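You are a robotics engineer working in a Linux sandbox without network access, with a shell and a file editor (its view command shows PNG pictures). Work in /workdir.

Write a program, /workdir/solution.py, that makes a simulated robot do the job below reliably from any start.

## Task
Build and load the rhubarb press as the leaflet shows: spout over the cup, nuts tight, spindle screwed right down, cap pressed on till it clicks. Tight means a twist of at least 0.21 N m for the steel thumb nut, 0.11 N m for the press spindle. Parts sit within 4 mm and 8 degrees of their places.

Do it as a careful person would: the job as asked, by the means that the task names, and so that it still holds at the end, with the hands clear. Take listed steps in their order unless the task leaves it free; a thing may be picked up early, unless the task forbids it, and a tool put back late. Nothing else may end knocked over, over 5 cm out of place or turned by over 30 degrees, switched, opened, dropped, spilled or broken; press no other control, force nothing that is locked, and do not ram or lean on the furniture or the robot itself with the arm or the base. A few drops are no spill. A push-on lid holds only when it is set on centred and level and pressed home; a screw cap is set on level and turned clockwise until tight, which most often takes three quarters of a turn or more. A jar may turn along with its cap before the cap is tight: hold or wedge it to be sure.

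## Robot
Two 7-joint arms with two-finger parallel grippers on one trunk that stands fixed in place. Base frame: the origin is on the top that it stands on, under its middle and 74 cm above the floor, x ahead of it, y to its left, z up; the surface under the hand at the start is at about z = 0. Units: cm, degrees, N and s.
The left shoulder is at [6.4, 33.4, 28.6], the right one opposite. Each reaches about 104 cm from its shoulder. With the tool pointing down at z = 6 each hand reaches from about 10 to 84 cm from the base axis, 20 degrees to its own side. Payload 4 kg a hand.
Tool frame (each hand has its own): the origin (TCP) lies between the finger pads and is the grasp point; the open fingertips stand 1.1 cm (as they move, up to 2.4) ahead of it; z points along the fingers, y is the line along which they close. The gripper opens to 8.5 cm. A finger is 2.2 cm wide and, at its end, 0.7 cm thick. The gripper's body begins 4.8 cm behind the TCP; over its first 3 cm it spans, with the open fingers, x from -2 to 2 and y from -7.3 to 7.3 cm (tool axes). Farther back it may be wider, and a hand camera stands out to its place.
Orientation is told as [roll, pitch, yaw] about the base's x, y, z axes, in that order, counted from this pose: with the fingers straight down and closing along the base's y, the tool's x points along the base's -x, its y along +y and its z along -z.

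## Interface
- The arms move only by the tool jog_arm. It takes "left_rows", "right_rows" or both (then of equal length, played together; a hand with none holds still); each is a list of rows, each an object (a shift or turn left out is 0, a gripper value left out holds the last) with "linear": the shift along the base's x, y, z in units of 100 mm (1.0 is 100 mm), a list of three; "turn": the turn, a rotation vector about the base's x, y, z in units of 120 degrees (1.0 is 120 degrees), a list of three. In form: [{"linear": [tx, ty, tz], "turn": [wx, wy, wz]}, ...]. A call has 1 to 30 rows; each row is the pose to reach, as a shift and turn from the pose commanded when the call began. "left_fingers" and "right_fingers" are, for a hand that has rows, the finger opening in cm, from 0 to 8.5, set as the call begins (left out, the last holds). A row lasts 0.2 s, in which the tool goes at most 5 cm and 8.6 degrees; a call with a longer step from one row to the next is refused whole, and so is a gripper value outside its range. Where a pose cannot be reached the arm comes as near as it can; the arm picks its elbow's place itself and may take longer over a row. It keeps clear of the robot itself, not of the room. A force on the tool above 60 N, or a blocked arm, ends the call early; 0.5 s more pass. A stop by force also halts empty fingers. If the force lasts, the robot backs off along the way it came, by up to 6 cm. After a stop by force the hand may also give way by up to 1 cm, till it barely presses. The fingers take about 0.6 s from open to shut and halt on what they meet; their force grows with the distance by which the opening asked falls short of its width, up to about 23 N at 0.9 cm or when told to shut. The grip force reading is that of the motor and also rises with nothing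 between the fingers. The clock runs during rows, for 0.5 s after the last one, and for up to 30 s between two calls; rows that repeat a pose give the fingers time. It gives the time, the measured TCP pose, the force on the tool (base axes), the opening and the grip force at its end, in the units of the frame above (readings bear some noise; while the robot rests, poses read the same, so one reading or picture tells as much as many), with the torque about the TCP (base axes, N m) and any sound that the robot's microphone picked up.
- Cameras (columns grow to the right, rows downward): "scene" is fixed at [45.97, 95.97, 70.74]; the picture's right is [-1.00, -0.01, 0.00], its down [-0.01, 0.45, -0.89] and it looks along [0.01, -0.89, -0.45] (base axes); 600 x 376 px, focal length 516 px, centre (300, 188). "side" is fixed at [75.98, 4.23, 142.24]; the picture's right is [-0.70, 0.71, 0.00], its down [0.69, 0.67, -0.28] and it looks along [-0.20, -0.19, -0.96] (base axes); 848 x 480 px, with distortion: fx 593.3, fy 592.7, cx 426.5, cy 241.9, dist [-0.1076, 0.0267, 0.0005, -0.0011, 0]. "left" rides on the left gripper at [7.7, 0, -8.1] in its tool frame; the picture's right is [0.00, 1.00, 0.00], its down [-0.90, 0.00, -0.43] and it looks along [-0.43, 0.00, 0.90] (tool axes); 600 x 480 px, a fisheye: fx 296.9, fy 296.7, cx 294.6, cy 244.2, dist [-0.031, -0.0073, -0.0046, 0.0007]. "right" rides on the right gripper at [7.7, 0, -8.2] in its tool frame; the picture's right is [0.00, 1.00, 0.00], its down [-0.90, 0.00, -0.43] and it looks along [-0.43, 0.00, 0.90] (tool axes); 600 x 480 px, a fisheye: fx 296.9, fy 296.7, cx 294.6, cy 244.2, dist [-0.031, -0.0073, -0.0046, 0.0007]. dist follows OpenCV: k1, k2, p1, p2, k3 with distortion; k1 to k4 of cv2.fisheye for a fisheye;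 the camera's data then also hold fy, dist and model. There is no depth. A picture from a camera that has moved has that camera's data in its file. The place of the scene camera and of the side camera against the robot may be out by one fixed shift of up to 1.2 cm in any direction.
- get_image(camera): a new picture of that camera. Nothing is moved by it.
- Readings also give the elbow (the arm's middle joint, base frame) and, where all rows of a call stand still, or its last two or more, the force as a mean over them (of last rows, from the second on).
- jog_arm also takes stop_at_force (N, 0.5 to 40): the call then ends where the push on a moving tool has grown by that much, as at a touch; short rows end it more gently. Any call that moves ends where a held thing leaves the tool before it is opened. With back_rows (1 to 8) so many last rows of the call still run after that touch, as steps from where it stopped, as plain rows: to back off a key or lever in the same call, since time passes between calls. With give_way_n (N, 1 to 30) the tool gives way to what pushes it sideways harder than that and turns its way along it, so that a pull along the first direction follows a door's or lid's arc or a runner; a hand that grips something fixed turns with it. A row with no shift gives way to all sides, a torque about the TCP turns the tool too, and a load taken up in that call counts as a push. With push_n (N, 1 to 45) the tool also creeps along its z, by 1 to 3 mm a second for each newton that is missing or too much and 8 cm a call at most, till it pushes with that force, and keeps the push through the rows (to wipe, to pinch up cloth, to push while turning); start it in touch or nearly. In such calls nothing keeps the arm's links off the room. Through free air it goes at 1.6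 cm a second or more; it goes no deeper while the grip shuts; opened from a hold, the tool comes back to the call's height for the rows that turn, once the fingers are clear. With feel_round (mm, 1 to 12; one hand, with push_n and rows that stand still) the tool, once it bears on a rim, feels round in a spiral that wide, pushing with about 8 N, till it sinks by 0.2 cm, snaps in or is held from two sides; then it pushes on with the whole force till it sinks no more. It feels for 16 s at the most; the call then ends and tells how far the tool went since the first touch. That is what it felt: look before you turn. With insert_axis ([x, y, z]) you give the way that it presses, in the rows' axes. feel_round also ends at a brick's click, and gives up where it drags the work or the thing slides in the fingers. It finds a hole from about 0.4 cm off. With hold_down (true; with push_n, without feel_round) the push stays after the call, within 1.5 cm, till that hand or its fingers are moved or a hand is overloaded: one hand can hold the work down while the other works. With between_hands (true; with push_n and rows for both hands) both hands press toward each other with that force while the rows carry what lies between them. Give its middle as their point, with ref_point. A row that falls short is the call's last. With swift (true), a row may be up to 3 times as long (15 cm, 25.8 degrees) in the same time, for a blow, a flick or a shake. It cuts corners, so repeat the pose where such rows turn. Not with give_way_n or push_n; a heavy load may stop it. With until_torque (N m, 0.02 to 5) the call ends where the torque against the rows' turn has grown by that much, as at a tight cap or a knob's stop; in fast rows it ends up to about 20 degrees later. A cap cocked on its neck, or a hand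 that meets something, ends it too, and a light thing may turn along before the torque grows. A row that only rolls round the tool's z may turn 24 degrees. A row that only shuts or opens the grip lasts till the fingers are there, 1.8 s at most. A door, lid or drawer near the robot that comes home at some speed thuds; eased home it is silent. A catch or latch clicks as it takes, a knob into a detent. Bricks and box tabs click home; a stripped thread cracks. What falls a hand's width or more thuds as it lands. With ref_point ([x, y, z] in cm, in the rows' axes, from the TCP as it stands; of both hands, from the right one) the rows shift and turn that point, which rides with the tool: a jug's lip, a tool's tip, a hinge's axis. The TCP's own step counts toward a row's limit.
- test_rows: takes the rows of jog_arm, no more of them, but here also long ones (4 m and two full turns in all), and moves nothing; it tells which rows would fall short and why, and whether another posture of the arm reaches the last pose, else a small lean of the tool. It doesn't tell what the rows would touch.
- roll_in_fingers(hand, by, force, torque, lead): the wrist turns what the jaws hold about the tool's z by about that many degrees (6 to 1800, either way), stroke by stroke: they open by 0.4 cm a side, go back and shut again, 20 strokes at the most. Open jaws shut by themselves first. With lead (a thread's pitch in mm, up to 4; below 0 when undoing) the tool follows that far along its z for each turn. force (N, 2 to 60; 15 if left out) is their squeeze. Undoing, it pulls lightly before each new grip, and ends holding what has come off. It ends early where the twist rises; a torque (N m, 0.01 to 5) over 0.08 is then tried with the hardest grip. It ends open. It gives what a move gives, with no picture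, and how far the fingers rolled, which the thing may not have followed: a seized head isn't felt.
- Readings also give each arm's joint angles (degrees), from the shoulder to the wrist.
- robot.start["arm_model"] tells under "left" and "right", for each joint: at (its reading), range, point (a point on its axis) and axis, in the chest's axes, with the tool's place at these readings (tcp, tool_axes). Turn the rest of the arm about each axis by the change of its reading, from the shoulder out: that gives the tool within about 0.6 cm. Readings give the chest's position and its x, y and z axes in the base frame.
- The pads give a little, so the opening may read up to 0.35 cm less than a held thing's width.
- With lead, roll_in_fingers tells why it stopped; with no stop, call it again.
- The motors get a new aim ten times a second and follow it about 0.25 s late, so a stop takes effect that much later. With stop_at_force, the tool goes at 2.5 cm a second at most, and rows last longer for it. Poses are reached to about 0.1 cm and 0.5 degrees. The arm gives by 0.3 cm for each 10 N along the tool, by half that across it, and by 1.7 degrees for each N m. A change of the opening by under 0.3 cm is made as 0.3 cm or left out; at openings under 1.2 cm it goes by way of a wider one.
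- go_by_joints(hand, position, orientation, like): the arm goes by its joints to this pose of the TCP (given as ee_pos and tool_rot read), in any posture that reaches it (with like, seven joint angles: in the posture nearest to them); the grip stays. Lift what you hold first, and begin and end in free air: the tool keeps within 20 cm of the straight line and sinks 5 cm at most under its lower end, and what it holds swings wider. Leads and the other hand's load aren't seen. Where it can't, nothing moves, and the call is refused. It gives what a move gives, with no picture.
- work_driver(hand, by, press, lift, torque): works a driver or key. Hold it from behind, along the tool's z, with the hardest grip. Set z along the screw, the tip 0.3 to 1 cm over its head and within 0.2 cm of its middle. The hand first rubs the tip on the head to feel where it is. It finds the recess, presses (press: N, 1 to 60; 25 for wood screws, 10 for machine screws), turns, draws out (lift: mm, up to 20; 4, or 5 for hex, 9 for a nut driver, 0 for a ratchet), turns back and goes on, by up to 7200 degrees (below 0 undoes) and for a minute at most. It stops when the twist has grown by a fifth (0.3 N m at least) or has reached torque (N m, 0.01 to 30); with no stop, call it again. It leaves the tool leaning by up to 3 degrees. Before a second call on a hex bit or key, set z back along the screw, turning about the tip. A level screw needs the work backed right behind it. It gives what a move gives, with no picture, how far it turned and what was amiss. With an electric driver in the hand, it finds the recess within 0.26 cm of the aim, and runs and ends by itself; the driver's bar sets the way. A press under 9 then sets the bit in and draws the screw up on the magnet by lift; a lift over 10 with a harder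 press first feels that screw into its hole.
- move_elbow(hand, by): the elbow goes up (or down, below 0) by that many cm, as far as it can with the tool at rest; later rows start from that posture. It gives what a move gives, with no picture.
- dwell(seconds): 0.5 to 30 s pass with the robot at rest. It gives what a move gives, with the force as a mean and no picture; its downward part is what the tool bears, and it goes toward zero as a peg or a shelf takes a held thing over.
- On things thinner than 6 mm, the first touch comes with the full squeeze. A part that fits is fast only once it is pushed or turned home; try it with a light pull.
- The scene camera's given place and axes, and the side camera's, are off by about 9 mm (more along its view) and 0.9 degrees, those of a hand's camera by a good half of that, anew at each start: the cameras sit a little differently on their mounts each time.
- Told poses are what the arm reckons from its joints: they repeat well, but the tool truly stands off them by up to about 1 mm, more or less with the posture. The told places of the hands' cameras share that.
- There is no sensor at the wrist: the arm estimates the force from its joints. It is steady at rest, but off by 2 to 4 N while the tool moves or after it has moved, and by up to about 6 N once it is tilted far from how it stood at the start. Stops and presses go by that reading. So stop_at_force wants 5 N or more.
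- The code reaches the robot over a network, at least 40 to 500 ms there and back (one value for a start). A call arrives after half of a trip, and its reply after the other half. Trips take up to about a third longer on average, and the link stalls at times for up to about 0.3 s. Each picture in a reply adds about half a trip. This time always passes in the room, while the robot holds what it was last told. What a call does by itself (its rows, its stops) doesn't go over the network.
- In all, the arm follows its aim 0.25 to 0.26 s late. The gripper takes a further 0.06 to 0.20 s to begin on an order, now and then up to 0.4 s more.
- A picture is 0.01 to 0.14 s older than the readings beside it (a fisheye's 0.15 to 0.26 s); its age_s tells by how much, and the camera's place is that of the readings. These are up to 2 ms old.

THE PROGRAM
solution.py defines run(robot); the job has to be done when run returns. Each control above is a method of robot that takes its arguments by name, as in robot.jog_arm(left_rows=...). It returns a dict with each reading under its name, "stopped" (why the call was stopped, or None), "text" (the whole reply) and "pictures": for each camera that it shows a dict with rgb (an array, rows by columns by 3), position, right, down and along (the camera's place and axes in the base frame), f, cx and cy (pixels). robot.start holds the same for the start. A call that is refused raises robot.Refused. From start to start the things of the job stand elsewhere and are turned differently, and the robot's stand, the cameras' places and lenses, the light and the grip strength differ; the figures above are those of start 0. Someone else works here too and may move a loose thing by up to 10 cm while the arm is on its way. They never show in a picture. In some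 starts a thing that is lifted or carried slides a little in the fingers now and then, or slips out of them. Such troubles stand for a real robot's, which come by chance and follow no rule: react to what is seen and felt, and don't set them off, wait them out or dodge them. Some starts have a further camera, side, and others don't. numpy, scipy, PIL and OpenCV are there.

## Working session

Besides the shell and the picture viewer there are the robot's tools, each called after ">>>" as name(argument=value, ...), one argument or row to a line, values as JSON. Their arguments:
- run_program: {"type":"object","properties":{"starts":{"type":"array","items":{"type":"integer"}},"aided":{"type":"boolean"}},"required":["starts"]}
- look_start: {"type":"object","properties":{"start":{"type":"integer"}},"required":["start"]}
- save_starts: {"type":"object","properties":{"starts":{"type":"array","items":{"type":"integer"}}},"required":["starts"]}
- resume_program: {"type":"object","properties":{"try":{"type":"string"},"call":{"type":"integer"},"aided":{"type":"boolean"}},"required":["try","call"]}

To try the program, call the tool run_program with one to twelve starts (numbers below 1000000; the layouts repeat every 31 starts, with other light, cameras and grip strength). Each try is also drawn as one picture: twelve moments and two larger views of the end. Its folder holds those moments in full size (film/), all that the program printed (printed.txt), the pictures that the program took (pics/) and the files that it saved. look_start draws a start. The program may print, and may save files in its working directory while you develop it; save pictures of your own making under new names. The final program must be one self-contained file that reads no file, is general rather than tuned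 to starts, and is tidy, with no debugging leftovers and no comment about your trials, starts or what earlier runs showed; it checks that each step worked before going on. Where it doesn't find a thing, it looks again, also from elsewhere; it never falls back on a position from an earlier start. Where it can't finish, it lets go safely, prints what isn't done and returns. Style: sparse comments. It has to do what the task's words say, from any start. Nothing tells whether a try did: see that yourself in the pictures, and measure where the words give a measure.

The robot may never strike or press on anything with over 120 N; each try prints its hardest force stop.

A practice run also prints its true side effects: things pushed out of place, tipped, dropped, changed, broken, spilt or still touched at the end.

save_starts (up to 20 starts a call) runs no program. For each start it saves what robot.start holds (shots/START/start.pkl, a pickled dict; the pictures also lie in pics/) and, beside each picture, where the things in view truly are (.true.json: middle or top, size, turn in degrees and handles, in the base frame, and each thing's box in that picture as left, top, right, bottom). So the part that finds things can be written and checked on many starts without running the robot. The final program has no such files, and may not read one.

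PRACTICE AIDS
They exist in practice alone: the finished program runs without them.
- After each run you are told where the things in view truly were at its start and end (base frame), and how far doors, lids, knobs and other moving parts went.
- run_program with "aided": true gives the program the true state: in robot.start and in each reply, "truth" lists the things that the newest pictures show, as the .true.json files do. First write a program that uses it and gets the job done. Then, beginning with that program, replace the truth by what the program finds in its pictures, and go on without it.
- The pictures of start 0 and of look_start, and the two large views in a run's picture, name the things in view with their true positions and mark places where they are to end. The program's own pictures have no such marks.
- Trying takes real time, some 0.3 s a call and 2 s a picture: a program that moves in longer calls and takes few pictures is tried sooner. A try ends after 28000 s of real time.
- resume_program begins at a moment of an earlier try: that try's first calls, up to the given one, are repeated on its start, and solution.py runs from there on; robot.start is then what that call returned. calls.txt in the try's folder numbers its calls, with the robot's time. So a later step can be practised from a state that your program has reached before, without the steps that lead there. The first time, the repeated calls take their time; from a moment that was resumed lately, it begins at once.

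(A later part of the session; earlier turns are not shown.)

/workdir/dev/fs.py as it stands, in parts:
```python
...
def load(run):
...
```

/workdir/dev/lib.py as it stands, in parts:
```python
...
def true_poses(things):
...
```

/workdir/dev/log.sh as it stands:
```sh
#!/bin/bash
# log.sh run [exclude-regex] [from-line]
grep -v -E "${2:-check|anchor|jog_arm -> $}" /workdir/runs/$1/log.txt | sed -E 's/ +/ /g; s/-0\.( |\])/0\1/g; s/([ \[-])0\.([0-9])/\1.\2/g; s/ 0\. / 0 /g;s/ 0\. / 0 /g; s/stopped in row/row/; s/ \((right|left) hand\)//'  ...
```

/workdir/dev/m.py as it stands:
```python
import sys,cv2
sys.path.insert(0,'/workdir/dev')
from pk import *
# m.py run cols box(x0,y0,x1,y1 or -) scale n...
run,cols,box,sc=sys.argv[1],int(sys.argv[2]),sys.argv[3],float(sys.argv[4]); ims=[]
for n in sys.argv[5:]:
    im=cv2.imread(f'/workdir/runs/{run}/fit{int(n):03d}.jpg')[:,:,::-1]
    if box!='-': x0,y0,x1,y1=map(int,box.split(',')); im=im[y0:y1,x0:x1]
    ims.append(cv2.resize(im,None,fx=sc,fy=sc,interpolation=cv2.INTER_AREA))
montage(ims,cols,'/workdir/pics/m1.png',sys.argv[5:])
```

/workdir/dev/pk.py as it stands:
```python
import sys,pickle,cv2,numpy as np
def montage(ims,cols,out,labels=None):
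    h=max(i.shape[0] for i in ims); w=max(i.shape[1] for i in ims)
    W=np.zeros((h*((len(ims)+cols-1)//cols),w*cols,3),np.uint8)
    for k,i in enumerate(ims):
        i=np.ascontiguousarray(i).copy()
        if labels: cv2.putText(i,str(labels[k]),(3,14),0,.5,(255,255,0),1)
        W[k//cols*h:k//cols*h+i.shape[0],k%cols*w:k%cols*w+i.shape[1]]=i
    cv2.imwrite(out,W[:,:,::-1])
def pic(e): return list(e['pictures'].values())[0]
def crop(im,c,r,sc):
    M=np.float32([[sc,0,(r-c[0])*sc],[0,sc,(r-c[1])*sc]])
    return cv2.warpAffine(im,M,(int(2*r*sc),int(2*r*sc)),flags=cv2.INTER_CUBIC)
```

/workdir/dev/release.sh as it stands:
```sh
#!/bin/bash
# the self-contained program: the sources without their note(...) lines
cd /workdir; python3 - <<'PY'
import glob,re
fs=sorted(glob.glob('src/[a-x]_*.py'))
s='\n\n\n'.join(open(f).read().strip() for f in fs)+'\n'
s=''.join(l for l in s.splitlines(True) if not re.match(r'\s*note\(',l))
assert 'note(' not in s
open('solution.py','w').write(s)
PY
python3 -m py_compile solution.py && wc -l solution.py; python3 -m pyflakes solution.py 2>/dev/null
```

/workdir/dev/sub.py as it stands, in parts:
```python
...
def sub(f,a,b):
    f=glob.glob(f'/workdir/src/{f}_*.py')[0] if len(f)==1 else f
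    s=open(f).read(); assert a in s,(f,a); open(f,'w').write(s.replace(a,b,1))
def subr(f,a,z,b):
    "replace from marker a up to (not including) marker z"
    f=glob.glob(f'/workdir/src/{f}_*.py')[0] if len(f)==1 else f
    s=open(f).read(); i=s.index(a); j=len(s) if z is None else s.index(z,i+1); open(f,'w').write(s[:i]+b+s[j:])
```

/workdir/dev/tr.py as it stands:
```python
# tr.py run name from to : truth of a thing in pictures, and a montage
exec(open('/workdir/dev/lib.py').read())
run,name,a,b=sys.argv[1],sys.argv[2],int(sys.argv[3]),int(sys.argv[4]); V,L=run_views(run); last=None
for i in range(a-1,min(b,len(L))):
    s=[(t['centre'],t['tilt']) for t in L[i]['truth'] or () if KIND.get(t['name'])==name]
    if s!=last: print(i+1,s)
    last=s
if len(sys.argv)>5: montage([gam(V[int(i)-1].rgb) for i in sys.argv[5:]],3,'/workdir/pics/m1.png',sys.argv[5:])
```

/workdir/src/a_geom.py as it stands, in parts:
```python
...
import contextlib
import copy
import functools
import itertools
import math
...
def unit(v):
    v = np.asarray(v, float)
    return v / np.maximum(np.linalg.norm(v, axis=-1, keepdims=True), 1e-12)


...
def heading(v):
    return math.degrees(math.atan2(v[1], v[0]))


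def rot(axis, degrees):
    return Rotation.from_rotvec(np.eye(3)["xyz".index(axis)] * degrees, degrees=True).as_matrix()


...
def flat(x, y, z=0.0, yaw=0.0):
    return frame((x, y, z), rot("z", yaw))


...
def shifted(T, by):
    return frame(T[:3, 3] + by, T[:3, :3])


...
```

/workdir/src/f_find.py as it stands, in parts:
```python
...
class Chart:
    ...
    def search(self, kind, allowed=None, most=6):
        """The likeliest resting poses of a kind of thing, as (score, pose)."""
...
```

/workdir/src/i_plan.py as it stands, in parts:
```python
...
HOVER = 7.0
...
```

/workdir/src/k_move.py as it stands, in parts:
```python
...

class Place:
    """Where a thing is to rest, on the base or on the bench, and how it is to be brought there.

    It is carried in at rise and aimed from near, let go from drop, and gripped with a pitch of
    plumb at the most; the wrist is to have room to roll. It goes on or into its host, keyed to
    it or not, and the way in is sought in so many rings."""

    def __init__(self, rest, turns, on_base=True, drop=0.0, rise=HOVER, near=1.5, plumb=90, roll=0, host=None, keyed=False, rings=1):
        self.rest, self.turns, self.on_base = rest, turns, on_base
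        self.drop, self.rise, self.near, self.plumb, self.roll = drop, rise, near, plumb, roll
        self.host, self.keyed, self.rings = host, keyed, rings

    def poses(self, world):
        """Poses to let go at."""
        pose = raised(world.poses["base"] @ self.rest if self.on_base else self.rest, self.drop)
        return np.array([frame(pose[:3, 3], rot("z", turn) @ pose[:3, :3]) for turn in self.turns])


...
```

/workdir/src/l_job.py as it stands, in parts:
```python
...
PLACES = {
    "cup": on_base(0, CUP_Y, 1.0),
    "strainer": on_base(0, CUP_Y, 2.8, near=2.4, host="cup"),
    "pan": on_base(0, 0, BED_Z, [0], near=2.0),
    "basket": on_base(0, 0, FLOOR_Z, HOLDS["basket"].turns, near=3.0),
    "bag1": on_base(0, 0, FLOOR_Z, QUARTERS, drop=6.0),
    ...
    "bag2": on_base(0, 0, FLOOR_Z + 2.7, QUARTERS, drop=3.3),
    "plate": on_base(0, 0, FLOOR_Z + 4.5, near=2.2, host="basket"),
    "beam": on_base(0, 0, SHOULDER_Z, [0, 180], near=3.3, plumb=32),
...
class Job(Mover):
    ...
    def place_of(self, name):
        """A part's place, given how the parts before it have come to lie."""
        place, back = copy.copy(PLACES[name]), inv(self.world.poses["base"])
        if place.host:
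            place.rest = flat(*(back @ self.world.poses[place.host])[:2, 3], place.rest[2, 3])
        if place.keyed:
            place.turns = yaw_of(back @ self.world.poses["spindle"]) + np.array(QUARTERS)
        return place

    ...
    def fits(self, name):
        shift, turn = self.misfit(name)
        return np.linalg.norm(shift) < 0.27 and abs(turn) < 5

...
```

>>> run_program(
  starts=[69,84,85,87,91,92],
  aided=true,
)

```text
start 69: the program ran to its end; ended at 1501 s after 612 calls; force stops 0; side effects: none; picture: runs/053_start69/film.png
truly, at the start (base frame, cm): press base middle [42.0, -37.4, 9.2], turned -55.0 degrees; juice cup middle [53.6, -15.1, 1.8], turned -62.0 degrees; juice strainer middle [23.4, 7.0, 1.3], turned -108.0 degrees; juice pan middle [67.3, -33.5, 1.1], turned -134.0 degrees; press basket middle [90.9, -48.0, 2.9], turned 116.0 degrees; rhubarb pulp bag middle [80.8, -40.6, 0.9], turned 46.0 degrees; drain disc middle [67.2, -55.3, 0.5], turned 44.0 degrees; rhubarb pulp bag middle [60.7, -44.7, 0.9], turned -26.0 degrees; press plate middle [58.9, -60.7, 1.4], turned -160.0 degrees; press beam middle [15.3, -8.4, 0.9], turned -165.0 degrees; press handle middle [20.5, -30.3, 0.7], turned 136.0 degrees; steel thumb nut middle [45.0, -12.5, 0.8], turned -89.0 degrees; steel thumb nut middle [34.2, -23.5, 0.8], turned 155.0 degrees; press spindle middle [36.7, -2.3, 1.4], turned -173.0 degrees; spindle cap middle [27.0, -2.1, 0.9], turned 14.0 degrees; rhubarb press leaflet middle [31.5, -60.3, 13.3], turned 135.0 degrees
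truly, at the end (base frame, cm): press base middle [42.0, -37.4, 9.2], turned -55.0 degrees; juice cup middle [37.2, -40.8, 2.8], turned -82.0 degrees; juice strainer middle [37.2, -40.7, 4.1], turned -178.0 degrees; juice pan middle [43.8, -36.1, 6.7], turned -55.0 degrees; press basket middle [44.7, -35.2, 8.9], turned 103.0 degrees; rhubarb pulp bag middle [44.9, -35.4, 6.9], turned 35.0 degrees; drain disc middle [44.7, -35.2, 8.2], turned 109.0 degrees; rhubarb pulp bag middle [44.9, -35.3, 9.6], turned -56.0 degrees; press plate middle [44.7, -35.1, 11.9], turned -110.0 degrees; press beam middle [44.8, -35.4, 16.7], turned 125.0 degrees; press handle middle [44.8, -35.4, 19.7], turned 43.0 degrees; steel thumb nut middle [49.6, -42.2, 18.4], turned -177.0 degrees; steel thumb nut middle [40.1, -28.5, 18.4], turned 88.0 degrees; press spindle middle [44.8, -35.4, 17.4], turned 133.0 degrees; spindle cap middle [44.8, -35.4, 21.2], turned -41.0 degrees
cup: the fingers got no proper hold of the cup
cup: not where they were: cup
plate: the plate does not sit right
the press is built and loaded

start 84: the program ran to its end; ended at 1332 s after 525 calls; force stops 0; side effects: none; picture: runs/053_start84/film.png
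truly, at the start (base frame, cm): press base middle [52.2, -35.0, 9.2], turned 136.0 degrees; juice cup middle [55.5, -14.5, 1.8], turned 97.0 degrees; juice strainer middle [32.5, -28.7, 1.3], turned -175.0 degrees; juice pan middle [77.0, -41.7, 1.1], turned 137.0 degrees; press basket middle [82.3, -55.7, 2.9], turned 111.0 degrees; rhubarb pulp bag middle [46.0, -52.4, 0.9], turned -145.0 degrees; drain disc middle [74.9, -64.1, 0.5], turned -140.0 degrees; rhubarb pulp bag middle [68.5, -50.6, 0.9], turned 50.0 degrees; press plate middle [57.1, -55.1, 1.4], turned 113.0 degrees; press beam middle [19.0, -12.6, 0.9], turned 138.0 degrees; press handle middle [37.2, -42.2, 0.7], turned 112.0 degrees; steel thumb nut middle [45.0, -17.5, 0.8], turned -180.0 degrees; steel thumb nut middle [42.5, -22.9, 0.8], turned 148.0 degrees; press spindle middle [41.0, -8.7, 1.4], turned -5.0 degrees; spindle cap middle [31.6, -10.1, 0.9], turned 109.0 degrees; rhubarb press leaflet middle [28.7, -60.9, 13.3], turned 142.0 degrees
truly, at the end (base frame, cm): press base middle [52.2, -35.0, 9.2], turned 136.0 degrees; juice cup middle [56.3, -30.8, 2.8], turned 97.0 degrees; juice strainer middle [56.3, -30.9, 4.1], turned -130.0 degrees; juice pan middle [50.6, -36.6, 6.7], turned 137.0 degrees; press basket middle [49.6, -37.6, 8.9], turned 69.0 degrees; rhubarb pulp bag middle [49.7, -37.6, 9.6], turned -134.0 degrees; drain disc middle [49.7, -37.6, 8.2], turned -92.0 degrees; rhubarb pulp bag middle [49.7, -37.5, 6.9], turned 46.0 degrees; press plate middle [49.6, -37.7, 11.9], turned 144.0 degrees; press beam middle [49.7, -37.6, 16.7], turned 136.0 degrees; press handle middle [49.8, -37.6, 19.7], turned 168.0 degrees; steel thumb nut middle [43.8, -31.7, 18.4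], turned 131.0 degrees; steel thumb nut middle [55.7, -43.3, 18.4], turned 135.0 degrees; press spindle middle [49.7, -37.6, 17.4], turned 168.0 degrees; spindle cap middle [49.7, -37.6, 21.2], turned 125.0 degrees
the press is built and loaded

start 85: the program ran to its end; ended at 1392 s after 568 calls; force stops 0; side effects: none; picture: runs/053_start85/film.png
truly, at the start (base frame, cm): press base middle [33.5, -62.1, 9.2], turned 94.0 degrees; juice cup middle [48.3, -59.3, 1.8], turned -92.0 degrees; juice strainer middle [50.4, -69.7, 1.3], turned -91.0 degrees; juice pan middle [45.7, -82.9, 1.1], turned 78.0 degrees; press basket middle [38.5, -97.3, 2.9], turned 1.0 degrees; rhubarb pulp bag middle [16.5, -64.1, 0.9], turned -66.0 degrees; drain disc middle [27.3, -85.8, 0.5], turned 107.0 degrees; rhubarb pulp bag middle [21.1, -94.7, 0.9], turned -160.0 degrees; press plate middle [16.9, -73.9, 1.4], turned -173.0 degrees; press beam middle [39.1, -21.3, 0.9], turned -130.0 degrees; press handle middle [21.6, -45.5, 0.7], turned -159.0 degrees; steel thumb nut middle [40.6, -45.3, 0.8], turned -11.0 degrees; steel thumb nut middle [33.7, -43.6, 0.8], turned 79.0 degrees; press spindle middle [24.0, -31.4, 1.4], turned 141.0 degrees; spindle cap middle [48.5, -34.7, 0.9], turned -81.0 degrees; rhubarb press leaflet middle [-0.5, -61.3, 13.3], turned 93.0 degrees
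truly, at the end (base frame, cm): press base middle [33.5, -62.1, 9.2], turned 94.0 degrees; juice cup middle [39.4, -61.6, 2.8], turned -163.0 degrees; juice strainer middle [39.5, -61.6, 4.1], turned -71.0 degrees; juice pan middle [31.3, -62.3, 6.7], turned 95.0 degrees; press basket middle [30.0, -62.3, 8.9], turned 73.0 degrees; rhubarb pulp bag middle [30.0, -62.3, 6.9], turned -86.0 degrees; drain disc middle [29.8, -62.4, 8.2], turned 98.0 degrees; rhubarb pulp bag middle [29.9, -62.2, 9.6], turned -176.0 degrees; press plate middle [30.0, -62.3, 11.9], turned -157.0 degrees; press beam middle [30.1, -62.4, 16.7], turned -85.0 degrees; press handle middle [30.1, -62.4, 19.7], turned 88.0 degrees; steel thumb nut middle [30.6, -70.6, 18.4], turned -89.0 degrees; steel thumb nut middle [29.3, -54.1, 18.4], turned -5.0 degrees; press spindle middle [30.1, -62.4, 17.4], turned 89.0 degrees; spindle cap middle [30.1, -62.4, 21.2], turned -106.0 degrees
the press is built and loaded

start 87: the program ran to its end; ended at 1592 s after 538 calls; force stops 0; side effects: none; picture: runs/053_start87/film.png
truly, at the start (base frame, cm): press base middle [50.9, -24.4, 9.2], turned 57.0 degrees; juice cup middle [42.9, -8.5, 1.8], turned 141.0 degrees; juice strainer middle [40.3, 3.1, 1.3], turned -163.0 degrees; juice pan middle [68.0, -34.7, 1.1], turned 133.0 degrees; press basket middle [78.7, -42.1, 2.9], turned 139.0 degrees; rhubarb pulp bag middle [58.4, -47.9, 0.9], turned -133.0 degrees; drain disc middle [63.8, -58.3, 0.5], turned 62.0 degrees; rhubarb pulp bag middle [37.4, -43.0, 0.9], turned 11.0 degrees; press plate middle [47.3, -52.5, 1.4], turned 76.0 degrees; press beam middle [17.0, -4.5, 0.9], turned -110.0 degrees; press handle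 middle [26.6, -28.9, 0.7], turned 109.0 degrees; steel thumb nut middle [34.1, -16.8, 0.8], turned 123.0 degrees; steel thumb nut middle [30.4, -21.9, 0.8], turned 141.0 degrees; press spindle middle [32.6, -6.5, 4.2], turned 114.0 degrees; spindle cap middle [34.5, 8.9, 0.9], turned 47.0 degrees; rhubarb press leaflet middle [32.4, -62.6, 13.3], turned 139.0 degrees
truly, at the end (base frame, cm): press base middle [50.9, -24.4, 9.2], turned 57.0 degrees; juice cup middle [56.0, -27.6, 2.8], turned 169.0 degrees; juice strainer middle [56.1, -27.6, 4.1], turned -165.0 degrees; juice pan middle [49.2, -23.2, 6.7], turned 59.0 degrees; press basket middle [48.1, -22.5, 8.9], turned 101.0 degrees; rhubarb pulp bag middle [48.1, -22.5, 6.9], turned -123.0 degrees; drain disc middle [47.9, -22.5, 8.2], turned 106.0 degrees; rhubarb pulp bag middle [47.9, -22.5, 9.6], turned 57.0 degrees; press plate middle [48.1, -22.4, 11.9], turned 148.0 degrees; press beam middle [48.0, -22.6, 16.7], turned -123.0 degrees; press handle middle [48.0, -22.5, 19.7], turned -165.0 degrees; steel thumb nut middle [43.5, -29.5, 18.4], turned 51.0 degrees; steel thumb nut middle [52.5, -15.6, 18.4], turned 54.0 degrees; press spindle middle [48.0, -22.6, 17.4], turned 105.0 degrees; spindle cap middle [48.0, -22.6, 21.2], turned -18.0 degrees
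the press is built and loaded

start 91: the program ran to its end; ended at 1353 s after 510 calls; force stops 0; side effects: none; picture: runs/053_start91/film.png
truly, at the start (base frame, cm): press base middle [44.8, -39.6, 9.2], turned -131.0 degrees; juice cup middle [57.6, -17.8, 1.8], turned 61.0 degrees; juice strainer middle [48.3, -0.9, 1.3], turned -127.0 degrees; juice pan middle [70.0, -31.0, 1.1], turned 89.0 degrees; press basket middle [85.6, -47.5, 2.9], turned 158.0 degrees; rhubarb pulp bag middle [62.4, -49.9, 0.9], turned 111.0 degrees; drain disc middle [73.9, -52.2, 0.5], turned -116.0 degrees; rhubarb pulp bag middle [68.7, -61.6, 0.9], turned 64.0 degrees; press plate middle [53.9, -55.3, 1.4], turned 28.0 degrees; press beam middle [23.7, -17.2, 0.9], turned 115.0 degrees; press handle middle [33.7, 0.7, 0.7], turned 114.0 degrees; steel thumb nut middle [41.7, -23.0, 0.8], turned -36.0 degrees; steel thumb nut middle [33.6, -26.7, 0.8], turned -130.0 degrees; press spindle middle [43.3, -12.3, 1.4], turned 41.0 degrees; spindle cap middle [38.4, 6.3, 0.9], turned -154.0 degrees; rhubarb press leaflet middle [33.5, -65.9, 13.3], turned 122.0 degrees
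truly, at the end (base frame, cm): press base middle [44.8, -39.6, 9.2], turned -131.0 degrees; juice cup middle [40.3, -35.8, 2.8], turned 80.0 degrees; juice strainer middle [40.4, -35.7, 4.1], turned -138.0 degrees; juice pan middle [46.5, -41.0, 6.7], turned -133.0 degrees; press basket middle [47.4, -42.0, 8.9], turned -176.0 degrees; rhubarb pulp bag middle [47.6, -41.8, 9.6], turned 139.0 degrees; drain disc middle [47.5, -41.9, 8.2], turned -77.0 degrees; rhubarb pulp bag middle [47.5, -41.9, 6.9], turned 49.0 degrees; press plate middle [47.4, -41.9, 11.9], turned 33.0 degrees; press beam middle [47.5, -41.9, 16.7], turned 49.0 degrees; press handle middle [47.5, -41.9, 19.7], turned 45.0 degrees; steel thumb nut middle [42.1, -48.2, 18.4], turned -136.0 degrees; steel thumb nut middle [52.9, -35.6, 18.4], turned -176.0 degrees; press spindle middle [47.5, -41.9, 17.4], turned 136.0 degrees; spindle cap middle [47.5, -41.9, 21.2], turned 134.0 degrees
the press is built and loaded

start 92: the program ran to its end; ended at 1634 s after 603 calls; force stops 0; side effects: none; picture: runs/053_start92/film.png
truly, at the start (base frame, cm): press base middle [62.6, -28.6, 9.2], turned 133.0 degrees; juice cup middle [63.0, -7.7, 1.8], turned -141.0 degrees; juice strainer middle [50.2, -1.5, 1.3], turned -141.0 degrees; juice pan middle [80.7, -35.5, 1.1], turned 137.0 degrees; press basket middle [95.6, -41.4, 2.9], turned -35.0 degrees; rhubarb pulp bag middle [53.2, -42.8, 0.9], turned -151.0 degrees; drain disc middle [74.0, -51.3, 0.5], turned 179.0 degrees; rhubarb pulp bag middle [83.7, -56.3, 0.9], turned -154.0 degrees; press plate middle [44.5, -34.9, 1.4], turned 46.0 degrees; press beam middle [26.0, -3.4, 0.9], turned -122.0 degrees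; press handle middle [39.2, -28.7, 0.7], turned 42.0 degrees; steel thumb nut middle [55.4, -12.2, 0.8], turned 160.0 degrees; steel thumb nut middle [48.3, -16.8, 0.8], turned -96.0 degrees; press spindle middle [34.6, -11.8, 1.4], turned 123.0 degrees; spindle cap middle [48.7, 7.5, 0.9], turned 14.0 degrees; rhubarb press leaflet middle [37.5, -52.3, 13.3], turned 134.0 degrees
truly, at the end (base frame, cm): press base middle [62.6, -28.6, 9.2], turned 133.0 degrees; juice cup middle [67.0, -24.6, 2.8], turned -173.0 degrees; juice strainer middle [67.0, -24.6, 4.1], turned -158.0 degrees; juice pan middle [61.0, -30.0, 6.7], turned 134.0 degrees; press basket middle [60.0, -31.1, 8.9], turned -21.0 degrees; rhubarb pulp bag middle [60.0, -30.8, 9.6], turned -137.0 degrees; drain disc middle [60.1, -31.0, 8.2], turned -119.0 degrees; rhubarb pulp bag middle [60.2, -30.9, 6.9], turned 133.0 degrees; press plate middle [60.1, -31.1, 11.9], turned 29.0 degrees; press beam middle [60.1, -30.9, 16.7], turned 133.0 degrees; press handle middle [60.1, -30.9, 19.7], turned 23.0 degrees; steel thumb nut middle [54.4, -24.9, 18.4], turned 129.0 degrees; steel thumb nut middle [65.7, -37.0, 18.4], turned -110.0 degrees; press spindle middle [60.1, -30.9, 17.4], turned -156.0 degrees; spindle cap middle [60.1, -30.9, 21.2], turned -62.0 degrees
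plate: the plate does not sit right
plate: the plate does not sit right
plate: the plate does not sit right
the press is built and loaded
```

```bash
cd /workdir; python3 dev/final.py 053; for r in runs/05[0-3]_*; do [ -f $r/log.txt ] && echo "${r:5}: $(grep -E 'inspect (basket|plate)' $r/log.txt | sed -E 's/.*inspect (.)[a-z]+ [0-9.]+ [0-9.]+ \[(.*)\].*/\1(\2)/; s/ +/ /g; s/0\././g' | tr '\n' ' ')"; done; dev/log.sh 053_start92 'check|jog_arm -> $' | awk '/MARK bag2/{f=1} f{print} /MARK plate/{exit}' | cut -c1-100 | head -24; python3 dev/tr.py 053_start92 plate 1 80;  python3 dev/tr.py 053_start92 basket 28 80
```

```text
/053_start69 basket:2.5mm disc:2.6mm plate:3.4mm | n=14 max 3.4
/053_start84 plate:2.5mm | n=14 max 2.5
/053_start85 disc:2.2mm | n=14 max 2.2
/053_start87  | n=14 max 2.1
/053_start91  | n=14 max 1.9
/053_start92  | n=14 max 1.9
050_start71: b( .04 -.01) p( .23 -.05) 
050_start72: b(.08 .03) p( .14 -.06) 
050_start73: b(.06 .01) p(.19 .05) 
050_start75: b( .02 -.05) p( .01 -.06) 
050_start76: b(-.07 .1 ) p(-.21 .16) 
050_start77: b(-.02 -. ) p( .21 -.05) 
051_start78: b( .16 -.27) b(-.06 -.06) p(-.11 -.03) 
051_start79: b(-. -.02) p(.17 .03) 
051_start80: b(.02 .01) p(-.03 . ) 
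051_start81: b( .05 -.01) p( .23 -.06) 
051_start82: b(-.04 -.06) p(-.21 -.06) 
051_start83: b(.14 .12) p(.35 .1 ) p(.29 .06) p(.17 .12) 
052_start83: 
053_start69: b(-.25 .03) p(-.26 .1 ) p(-.22 .01) 
053_start84: b(.01 .08) p(-.07 .15) 
053_start85: b( .02 -.06) p( . -.01) 
053_start87: b( .09 -.07) p( .2 -.15) 
053_start91: b(.06 .04) p( . -.08) 
053_start92: b(-.13 .13) p(-.21 .18) p(-.21 .26) p(-.29 .12) p(-.24 .1 ) 
[224|p45] MARK bag2 298 s
[224|p45] ways plate (4, 0)
[232|p46] gripped plate 2.79 [-.5 .4 0 ]
[234|p47]#43 seat plate .60 [-.03 .01 .02 .01 .02 0 ]
[239|p48]#44 load plate .59 .09 .66 False
[239|p48]#45 anchor .77 .73 [0 .01 0 0 0 .08]
[244|p49]#46 load plate .64 -.05 .67 False
[247|p49] jog_arm -> row 11: force
[247|p49] lowered -.08 [.5 .3 .6]
[252|p50]#47 anchor .77 .78 [ .02 -.02 0 0 0 -.1 ]
[252|p50]#48 inspect plate .51 .96 [-.21 .18] .00
[252|p50] TROUBLE plate the plate does not sit right
[253|p50] ways plate (5, 0)
[260|p51] gripped plate 2.75 [ .5 -.7 .1]
[262|p52]#49 seat plate .54 [-.01 -.02 .01 .01 .02 0 ]
[266|p53]#50 load plate .53 .01 .70 [-.12 .03 .12 -.15 .21 0 ]
[266|p53]#51 anchor .80 .73 [ .01 0 0 0 0 .02]
[271|p54]#52 load plate .65 .04 .68 False
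[274|p54] jog_arm -> row 11: force
[274|p54] lowered -.14 [-.8 .5 1. ]
[279|p55]#53 anchor .80 .78 [-.05 -.02 0 0 0 -.07]
[279|p55]#54 inspect plate .54 .96 [-.21 .26] .00
[279|p55] TROUBLE plate the plate does not sit right
[280|p55] ways plate (9, 0)
1 [([44.5, -34.9, 1.4], 0)]
47 [([44.6, -34.9, 1.4], 0)]
48 [([59.9, -31.2, 21.9], 0)]
49 [([60.0, -31.2, 14.2], 0)]
50 [([60.0, -31.2, 11.9], 0)]
52 [([60.1, -31.2, 11.9], 0)]
53 [([60.0, -31.1, 21.9], 0)]
54 [([60.0, -31.2, 14.3], 0)]
55 [([60.0, -31.2, 11.9], 0)]
57 [([59.9, -31.3, 11.9], 1)]
58 [([60.1, -31.2, 21.9], 1)]
59 [([60.1, -31.2, 14.1], 1)]
60 [([60.1, -31.2, 11.9], 0)]
62 [([60.0, -31.2, 11.9], 0)]
63 [([60.1, -31.1, 21.9], 0)]
64 [([60.1, -31.1, 14.1], 0)]
65 [([60.1, -31.1, 11.9], 0)]
28 [([59.9, -31.1, 23.6], 2)]
29 [([60.0, -31.1, 12.2], 2)]
30 [([60.0, -31.1, 8.9], 0)]
58 [([59.9, -31.2, 8.9], 0)]
65 [([60.0, -31.1, 8.9], 0)]
75 [([60.0, -31.2, 8.9], 0)]
76 [([60.0, -31.1, 8.9], 0)]
```

```bash
cd /workdir; cat > dev/bias.py <<'E'
exec(open('/workdir/dev/lib.py').read())
import os,re,collections
R=collections.defaultdict(list)
for d in sorted(sum((glob.glob(f'/workdir/runs/{a}*') for a in sys.argv[1:]),[])):
    if not os.path.exists(d+'/views.pkl'): continue
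    L=pickle.load(open(d+'/views.pkl','rb')); lines=open(d+'/log.txt').read().splitlines()
    for l in lines:
        m=re.search(r'\|p(\d+)\]#\d+ inspect (cup|strainer|pan|basket|plate|beam) \S+ \S+ \[(.*)\]',l)
        if not m: continue
        i=int(m.group(1))-1; n=m.group(2); e=L[i]; p=L[i-1]
        if p['load']!=n: continue
        P=true_poses(e['truth']); 
        if n not in P or 'base' not in P: continue
        B=P['base']; Bm=e['poses']['base']; seen=Bm[:3,:3]@np.r_[[float(x) for x in m.group(3).split()],0]
        true=(P[n]-B)[:3,3]*[1,1,0]; aim=(e['poses'][n]-Bm)[:3,3]*[1,1,0]
        ax=lambda T:rot('z',heading(T[:3,0])).T
        R[n].append(np.r_[(ax(p['tool'])@(true-aim))[:2],(ax(e['tool'])@(seen-true))[:2],(ax(p['tool'])@(seen-aim))[:2]])
    del L
for n,v in R.items(): v=np.array(v)*10; print(n,len(v),'placed-aim',v.mean(0)[:2],v.std(0)[:2],'seen-true',v.mean(0)[2:4],v.std(0)[2:4],'seen-aim',v.mean(0)[4:],v.std(0)[4:])
E
python3 dev/bias.py 048 049 050 051; python3 dev/bias.py 053; python3 dev/m.py 053_start92 4 380,300,820,820 1 43 44 46 48
```

```text
cup 24 placed-aim [0.5  0.06] [0.51 0.62] seen-true [0.22 0.05] [0.39 0.82] seen-aim [ 0.5  -0.07] [0.76 0.75]
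strainer 24 placed-aim [ 0.11 -0.06] [0.46 0.67] seen-true [ 0.01 -0.05] [0.41 0.49] seen-aim [ 0.08 -0.08] [0.48 0.58]
pan 25 placed-aim [ 0.3  -0.04] [0.6  0.82] seen-true [ 0.11 -0.04] [0.43 0.36] seen-aim [ 0.42 -0.12] [0.46 0.82]
basket 26 placed-aim [-0.02 -0.41] [0.88 1.19] seen-true [ 0.17 -0.27] [0.94 1.16] seen-aim [ 0.18 -0.49] [0.89 1.47]
plate 27 placed-aim [ 0.65 -0.08] [0.72 0.6 ] seen-true [0.26 0.17] [0.56 0.52] seen-aim [0.86 0.09] [0.78 0.79]
beam 24 placed-aim [ 0.18 -0.02] [0.52 0.65] seen-true [0.38 0.09] [0.52 0.47] seen-aim [0.57 0.07] [0.54 0.48]
cup 6 placed-aim [0.57 0.08] [0.32 0.35] seen-true [0.28 0.6 ] [0.54 0.56] seen-aim [0.52 0.53] [0.41 0.77]
strainer 6 placed-aim [-0.21 -0.14] [0.28 0.67] seen-true [ 0.1  -0.05] [0.28 0.33] seen-aim [-0.09 -0.2 ] [0.38 0.55]
pan 6 placed-aim [ 0.21 -0.61] [0.45 0.52] seen-true [0.2 0.1] [0.29 0.45] seen-aim [ 0.31 -0.4 ] [0.34 0.37]
basket 6 placed-aim [ 0.1  -0.34] [1.14 0.59] seen-true [0.14 0.06] [0.33 0.53] seen-aim [ 0.12 -0.34] [1.11 0.86]
plate 10 placed-aim [0.31 0.22] [0.43 0.35] seen-true [0.52 0.16] [0.47 0.46] seen-aim [0.75 0.4 ] [0.51 0.53]
beam 6 placed-aim [0.42 0.08] [0.34 0.8 ] seen-true [0.29 0.16] [0.43 0.42] seen-aim [0.73 0.25] [0.25 0.48]
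```

View /workdir/pics/m1.png

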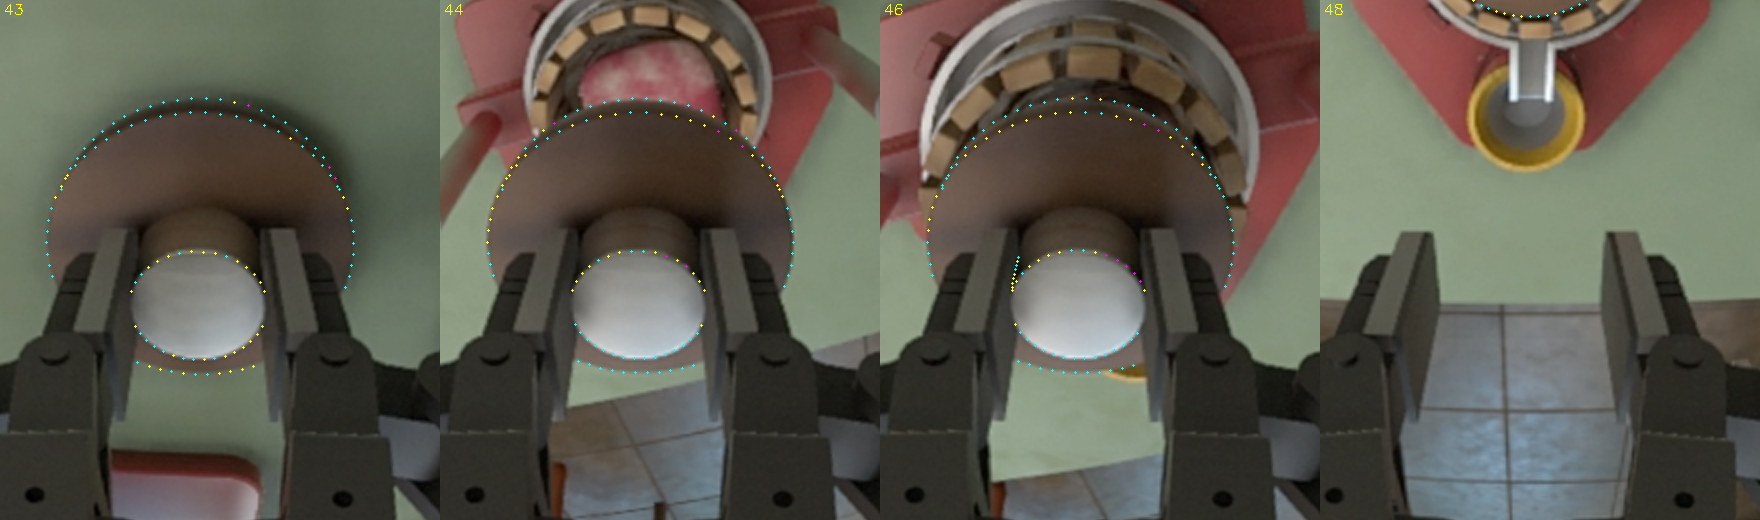

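```bash
cd /workdir; cat > /tmp/e.py <<'E'
import sys; sys.path.insert(0,'dev')
from sub import *
subr('k','class Place:','    def poses','''@dataclasses.dataclass
class Place:
    """Where a thing is to rest, on the base or on the bench, and how it is to be brought there."""

    rest: object
    turns: object
    on_base: bool = True
    rise: float = HOVER  # heights that it is carried in at, aimed from and let go from
    near: float = 1.5
    drop: float = 0.0
    plumb: float = 90  # greatest pitch of the grip
    roll: float = 0  # room that the wrist needs
    host: object = None  # the part that it goes on or into, with so much play, keyed to it or not
    play: float = 0.0
    keyed: bool = False
    rings: int = 1  # of taps that seek the way in
    leeway: float = 0.27

''')
sub('l','HOLDS["basket"].turns, near=3.0)','HOLDS["basket"].turns, near=3.0, leeway=0.2)')
sub('l','near=2.2, host="basket")','near=2.2, host="basket", play=0.1)')
sub('l','''            place.rest = flat(*(back @ self.world.poses[place.host])[:2, 3], place.rest[2, 3])
''','''            off = (back @ self.world.poses[place.host] - place.rest)[:3, 3] * [1, 1, 0]
            place.rest = shifted(place.rest, unit(off) * max(np.linalg.norm(off) - place.play, 0))
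''')
sub('l','np.linalg.norm(shift) < 0.27 and','np.linalg.norm(shift) < PLACES[name].leeway and')
sub('a','import copy\n','import copy\nimport dataclasses\n')
E
python3 /tmp/e.py; cat src/a_geom.py src/b_arm.py; sed -n 50,90p src/c_view.py; sed -n 140,168p src/d_shapes.py
```

```text
"""Builds and loads the rhubarb press, in the leaflet's order. Lengths are in cm."""
import collections
import contextlib
import copy
import dataclasses
import functools
import itertools
import math

import cv2
import numpy as np
from scipy import ndimage
from scipy.spatial import ConvexHull
from scipy.spatial.transform import Rotation

# ---------------------------------------------------------------- frames

DOWN = np.diag([-1.0, 1.0, -1.0])
UP = np.array([0.0, 0.0, 1.0])


def unit(v):
    v = np.asarray(v, float)
    return v / np.maximum(np.linalg.norm(v, axis=-1, keepdims=True), 1e-12)


def wrap(angle, period=360.0):
    return (angle + period / 2) % period - period / 2


def heading(v):
    return math.degrees(math.atan2(v[1], v[0]))


def rot(axis, degrees):
    return Rotation.from_rotvec(np.eye(3)["xyz".index(axis)] * degrees, degrees=True).as_matrix()


def frame(place=(0, 0, 0), axes=np.eye(3)):
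    T = np.eye(4)
    T[:3, :3], T[:3, 3] = axes, place
    return T


def flat(x, y, z=0.0, yaw=0.0):
    return frame((x, y, z), rot("z", yaw))


def twist(v):
    """Frame from a shift and a rotation vector in radians."""
    return frame(v[:3], Rotation.from_rotvec(v[3:6]).as_matrix())


def inv(T):
    return frame(-T[:3, :3].T @ T[:3, 3], T[:3, :3].T)


def apply(T, points):
    return np.asarray(points, float) @ T[:3, :3].T + T[:3, 3]


def shifted(T, by):
    return frame(T[:3, 3] + by, T[:3, :3])


def raised(T, dz):
    return shifted(T, UP * dz)


def yaw_of(T):
    return heading(T[:3, 0])


def lean_of(T):
    return math.degrees(math.acos(np.clip(T[2, 2], -1, 1)))


def turn_between(A, B):
    return Rotation.from_matrix(B[:3, :3] @ A[:3, :3].T).as_rotvec(degrees=True)


def apart(A, B):
    return float(np.linalg.norm(A[:2, 3] - B[:2, 3]))


def distances(points, others):
    return np.linalg.norm(np.asarray(points)[:, None, :2] - np.asarray(others)[None, :, :2], axis=2)


def between(A, B, t):
    R = Rotation.from_rotvec(turn_between(A, B) * t, degrees=True).as_matrix()
    return frame(A[:3, 3] + t * (B[:3, 3] - A[:3, 3]), R @ A[:3, :3])


def tool_frame(place, yaw, pitch=0.0):
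    """Tool pose whose camera looks toward yaw; a pitch below 0 swings the fingers that way too."""
    return frame(place, rot("z", yaw) @ rot("y", pitch) @ DOWN)


def reading_frame(reply, side):
    R = Rotation.from_euler("xyz", reply[side + "_tool_rot"], degrees=True).as_matrix()
    return frame(reply[side + "_ee_pos"], R @ DOWN)


# ---------------------------------------------------------------- arm model

class Arm:
    """Kinematics of one arm, for many postures at a time."""

    def __init__(self, start, side):
        model = start["arm_model"][side]
        chest = frame(start["chest position"], np.array(start["chest axes"]).T)
        self.at = np.array(model["at"])
        self.low, self.high = np.array(model["range"]).T
        self.low[1] = -20  # the elbow stays near the shoulder till the walls are known
        self.points = apply(chest, model["point"])
        self.axes = unit(np.array(model["axis"]) @ chest[:3, :3].T)
        self.tool = chest @ frame(model["tcp"], Rotation.from_matrix(np.array(model["tool_axes"]).T).as_matrix())
        self.cross = np.array([np.cross(np.eye(3), a) for a in self.axes])
        tool, points, axes = (v[0] for v in self.chain(np.zeros((1, 7))))
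        self.sign = np.sign([axes[i, 1 if i % 2 else 2] for i in range(7)])
        self.straight = tool[:3, :3]
        self.shoulder = np.array([*points[0, :2], points[1, 2]])
        self.upper, self.fore = points[3, 2] - points[1, 2], points[5, 2] - points[3, 2]
        self.wrist = tool[2, 3] - points[5, 2]

    def chain(self, q):
        """Tool frames, and the points and axes of the joints."""
        a = np.radians(np.atleast_2d(q) - self.at)
        n = len(a)
        R, t = np.tile(np.eye(3), (n, 1, 1)), np.zeros((n, 3))
        points, axes = np.empty((n, 7, 3)), np.empty((n, 7, 3))
        for i, K in enumerate(self.cross):
            points[:, i], axes[:, i] = R @ self.points[i] + t, R @ self.axes[i]
            R = R @ (np.eye(3) + np.sin(a[:, i, None, None]) * K + (1 - np.cos(a[:, i, None, None])) * (K @ K))
            t = points[:, i] - R @ self.points[i]
        T = np.tile(np.eye(4), (n, 1, 1))
        T[:, :3, :3], T[:, :3, 3] = R, t
        return T @ self.tool, points, axes

    def refine(self, q, goals, free=np.ones(7), rounds=8):
        """Postures near q that reach the goals, and which of them do."""
        q = np.array(q, float)
        for _ in range(rounds + 1):
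            T, points, axes = self.chain(q)
            turn = Rotation.from_matrix(goals[:, :3, :3] @ T[:, :3, :3].transpose(0, 2, 1)).as_rotvec()
            error = np.hstack([goals[:, :3, 3] - T[:, :3, 3], 30 * turn])
            miss = np.linalg.norm(error, axis=1)
            if miss.max() < 0.02:
                break
            J = np.concatenate([np.cross(axes, T[:, None, :3, 3] - points), 30 * axes], 2) * free[:, None]
            step = J @ np.linalg.solve(J.transpose(0, 2, 1) @ J + 0.3 * np.eye(6), error[..., None])
            q += np.clip(np.degrees(step[..., 0]), -20, 20)
        return q, miss < 0.1

    def solve(self, goals, swivel=0.0, flip=False):
        """Elbow-up postures with the third joint at swivel, and how far they keep from their limits."""
        goals = np.asarray(goals).reshape(-1, 4, 4)
        w = goals[:, :3, 3] - self.wrist * goals[:, :3, 2] - self.shoulder
        bend = np.arccos(np.clip(((w ** 2).sum(1) - self.upper ** 2 - self.fore ** 2) / (2 * self.upper * self.fore), -1, 1))
        s = math.radians(swivel)
        a, b, c = self.fore * np.sin(bend) * math.cos(s), self.fore * np.sin(bend) * math.sin(s), self.upper + self.fore * np.cos(bend)
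        lift = np.arccos(np.clip(w[:, 2] / np.hypot(a, c), -1, 1)) - np.arctan2(a, c)
        swing = np.arctan2(w[:, 1], w[:, 0]) - np.arctan2(b, a * np.cos(lift) + c * np.sin(lift))
        forearm = Rotation.from_euler("ZYZ", np.c_[swing, lift, np.full(len(w), s)]) * Rotation.from_euler("Y", bend[:, None])
        M = forearm.as_matrix().transpose(0, 2, 1) @ goals[:, :3, :3] @ self.straight.T
        roll = np.arctan2(M[:, 1, 2], M[:, 0, 2])
        roll = np.where((np.abs(roll) > math.pi / 2) != flip, roll - np.copysign(math.pi, roll), roll)
        M = Rotation.from_euler("Z", -roll[:, None]).as_matrix() @ M
        q = np.degrees(np.c_[swing, lift, np.full(len(w), s), bend, roll,
                             np.arctan2(M[:, 0, 2], M[:, 2, 2]), np.arctan2(M[:, 1, 0], M[:, 1, 1])]) * self.sign
        q, ok = self.refine(q, goals, np.array([1, 1, 0, 1, 1, 1, 1.0]))
        q = wrap(q)
        return q, np.where(ok, self.slack(q), -1.0)

    def cramped(self, q, roll):
        """By how much the wrist lacks the room to roll so far either way."""
        return np.maximum(roll - np.minimum(q[..., 6] - self.low[6], self.high[6] - q[..., 6]), 0)

    def slack(self, q):
        """Least room to a joint limit, as a share of the room wanted."""
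        wanted = np.array([10, 8, 10, 2.5, 10, 4, 12.0])
        room = np.minimum(q - self.low, self.high - q)
        room[..., 3] = np.minimum(self.high[3] - q[..., 3], (q[..., 3] - 12) / 4)
        return (room / wanted).min(-1)


            xy = xy * (1 + s * (k[0] + s * k[1]))
        return np.where((angle < (1.05 if self.fisheye else 0.85))[..., None], xy * self.f + self.centre, -1e4)

    def project(self, points):
        return self.lens(apply(inv(self.pose), points))

    def inside(self, pixels, border=2):
        within = (pixels >= border) & (pixels <= self.size - 1 - border)
        return within[..., 0] & within[..., 1]

    @staticmethod
    def sample(pixels, image):
        pixels = np.asarray(pixels, np.float32)
        grid = pixels.reshape(len(pixels), -1, 2)
        values = cv2.remap(image, grid, None, cv2.INTER_LINEAR, borderMode=cv2.BORDER_REPLICATE)
        return values.reshape(pixels.shape[:-1] + image.shape[2:])

    def soft(self):
        return cv2.GaussianBlur(self.rgb, (0, 0), np.clip(30 / self.pose[2, 3], 0.7, 2))

    def tones(self):
        """Log of red over green, of blue over green and of brightness, each against the bench."""
        log = np.log(self.soft + 3)
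        tones = np.dstack([log[..., 0] - log[..., 1], log[..., 2] - log[..., 1], log[..., 1]])
        green = tones[(tones[..., 0] < -0.04) & (tones[..., 1] < -0.04) & (tones[..., 2] > 3.3)][::7, :2]
        bench = np.median(green, 0) if len(green) else np.array([-0.2, -0.3])
        for reach in (0.12, 0.08, 0.06):
            near = np.linalg.norm(green - bench, axis=1) < reach
            bench = green[near].mean(0) if near.any() else bench
        tones[..., :2] -= bench
        bare = (np.linalg.norm(tones[..., :2], axis=2) < 0.06).astype(np.float32)
        light = [sum(w * cv2.blur(v, (n, n)) for w, n in ((1, 81), (0.02, 601))) for v in (bare * tones[..., 2], bare)]
        tones[..., 2] -= light[0] / (light[1] + 1e-9)
        return tones
        facing = ((eye - core) * out).sum(1)
        core[:, 2] = np.where(facing > self.bend, self.bend, 1.8 - self.bend)
        above = eye[2] - core[:, 2]
        a = np.arctan2(above, facing) - np.arccos(self.bend / np.hypot(above, facing))
        rim = np.c_[core + self.bend * (np.cos(a)[:, None] * out + np.sin(a)[:, None] * UP), self.seam[:, 3:]]
        return np.vstack([rim, self.seam[(facing > 0.25 * above) & (above < 22)]])


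def basket_shape():
    edges = []
    for a in np.arange(16) * 22.5:
        top = np.vstack([segment((r, -0.62, 5.8), (r, 0.62, 5.8)) for r in (3.7, 4.27)]
                        + [segment((3.7, y, 5.8), (4.27, y, 5.8))[1:2] for y in (-0.62, 0.62)])
        edges.append((top.reshape(-1, 3) @ rot("z", a).T).reshape(-1, 6))
    return Shape([tube(4.25, 0, 5.8, 3.72), tube(4.4, 0.5, 5.2, 4.0)], edges)


def leaflet_shape():
    board = rectangle(21, 14.85, 0, spacing=2.0) + [0, 14.85, 0, 0, 0, 0]
    return Shape([Solid(LEAFLET_LEAN @ flat(0, 14.85, -0.2), (21, 14.85, 0.2)), box(21, 6, 0, 12, y=13.3)],
                 [(board.reshape(-1, 3) @ LEAFLET_LEAN[:3, :3].T).reshape(-1, 6)])


SHAPES = {
    "base": base_shape(),
    "cup": Shape([tube(2.68, 0.1, 3.6, 2.4), tube(2.6, 0, 0.4)], [circle(2.7, 3.6), circle(2.39, 3.6)],
                 [(0, 0, 2.7, 0.5, 3.3)], [circle(2.66, 0.1)]),
    "strainer": Shape([tube(2.85, 1.85, 2.65, 2.55), tube(2.6, 1.8, 1.9, 2.05), tube(2.05, 1.3, 1.8), tube(1.75, 0.6, 1.3), tube(1.45, 0, 0.6)],
                      [circle(2.86, 2.65), circle(2.54, 2.65), circle(2.0, 1.82)], fine=[circle(2.86, 1.87), circle(1.45, 0)]),
```

```bash
cd /workdir; dev/release.sh; cat > dev/lint.py <<'E'
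import ast,collections,re
s=open('/workdir/solution.py').read(); t=ast.parse(s)
loads=collections.Counter([n.id for n in ast.walk(t) if isinstance(n,ast.Name) and isinstance(n.ctx,ast.Load)]+[n.attr for n in ast.walk(t) if isinstance(n,ast.Attribute) and isinstance(n.ctx,ast.Load)])
calls=collections.defaultdict(list)
for n in ast.walk(t):
    if isinstance(n,ast.Call): calls[getattr(n.func,'id',getattr(n.func,'attr',None))].append(n)
    if isinstance(n,(ast.Import,ast.ImportFrom)):
        for a in n.names:
            if not loads[a.asname or a.name]: print('import',a.name)
    if isinstance(n,ast.Attribute) and isinstance(n.ctx,ast.Store) and not loads[n.attr]: print('attr',n.attr,n.lineno)
for n in t.body:
    if isinstance(n,ast.Assign):
        for m in ast.walk(n):
            if isinstance(m,ast.Name) and isinstance(m.ctx,ast.Store) and not loads[m.id]: print('const',m.id)
owner={f:c.name for c in ast.walk(t) if isinstance(c,ast.ClassDef) for f in c.body}
for f in ast.walk(t):
    if isinstance(f,ast.FunctionDef):
        if not loads[f.name] and f.name not in('run','__init__'): print('func',f.name)
        used={n.id for n in ast.walk(f) if isinstance(n,ast.Name) and isinstance(n.ctx,ast.Load)}
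        for n in ast.walk(f):
            if isinstance(n,ast.Name) and isinstance(n.ctx,ast.Store) and n.id not in used and n.id!='_': print('var',f.name,n.id,n.lineno)
        args=[a.arg for a in f.args.args if a.arg!='self']
        for a in args:
            if a not in used: print('param',f.name,a)
        cs=calls[owner[f] if f.name=='__init__' else f.name]
        for i,a in list(enumerate(args))[len(args)-len(f.args.defaults):]:
            if not any(len(c.args)>i or any(isinstance(x,ast.Starred) for x in c.args) or any(k.arg in(a,None) for k in c.keywords) for c in cs): print('default never given',f.name,a)
for k in re.findall(r'^    "(\w+)": \(\(',s,re.M):
    if s.count(f'"{k}"')<2: print('tone',k)
print('long lines',sum(len(l)>150 for l in s.splitlines()),max(map(len,s.splitlines())))
E
python3 dev/lint.py
```

```text
2115 solution.py
default never given wrap period
default never given circle y
default never given outline closed
default never given plan_path margin
default never given solve flip
default never given __init__ half
default never given __init__ power
default never given __init__ bend
default never given blots most
default never given reachable most
var look_closely kind 1458
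long lines 1 161
```

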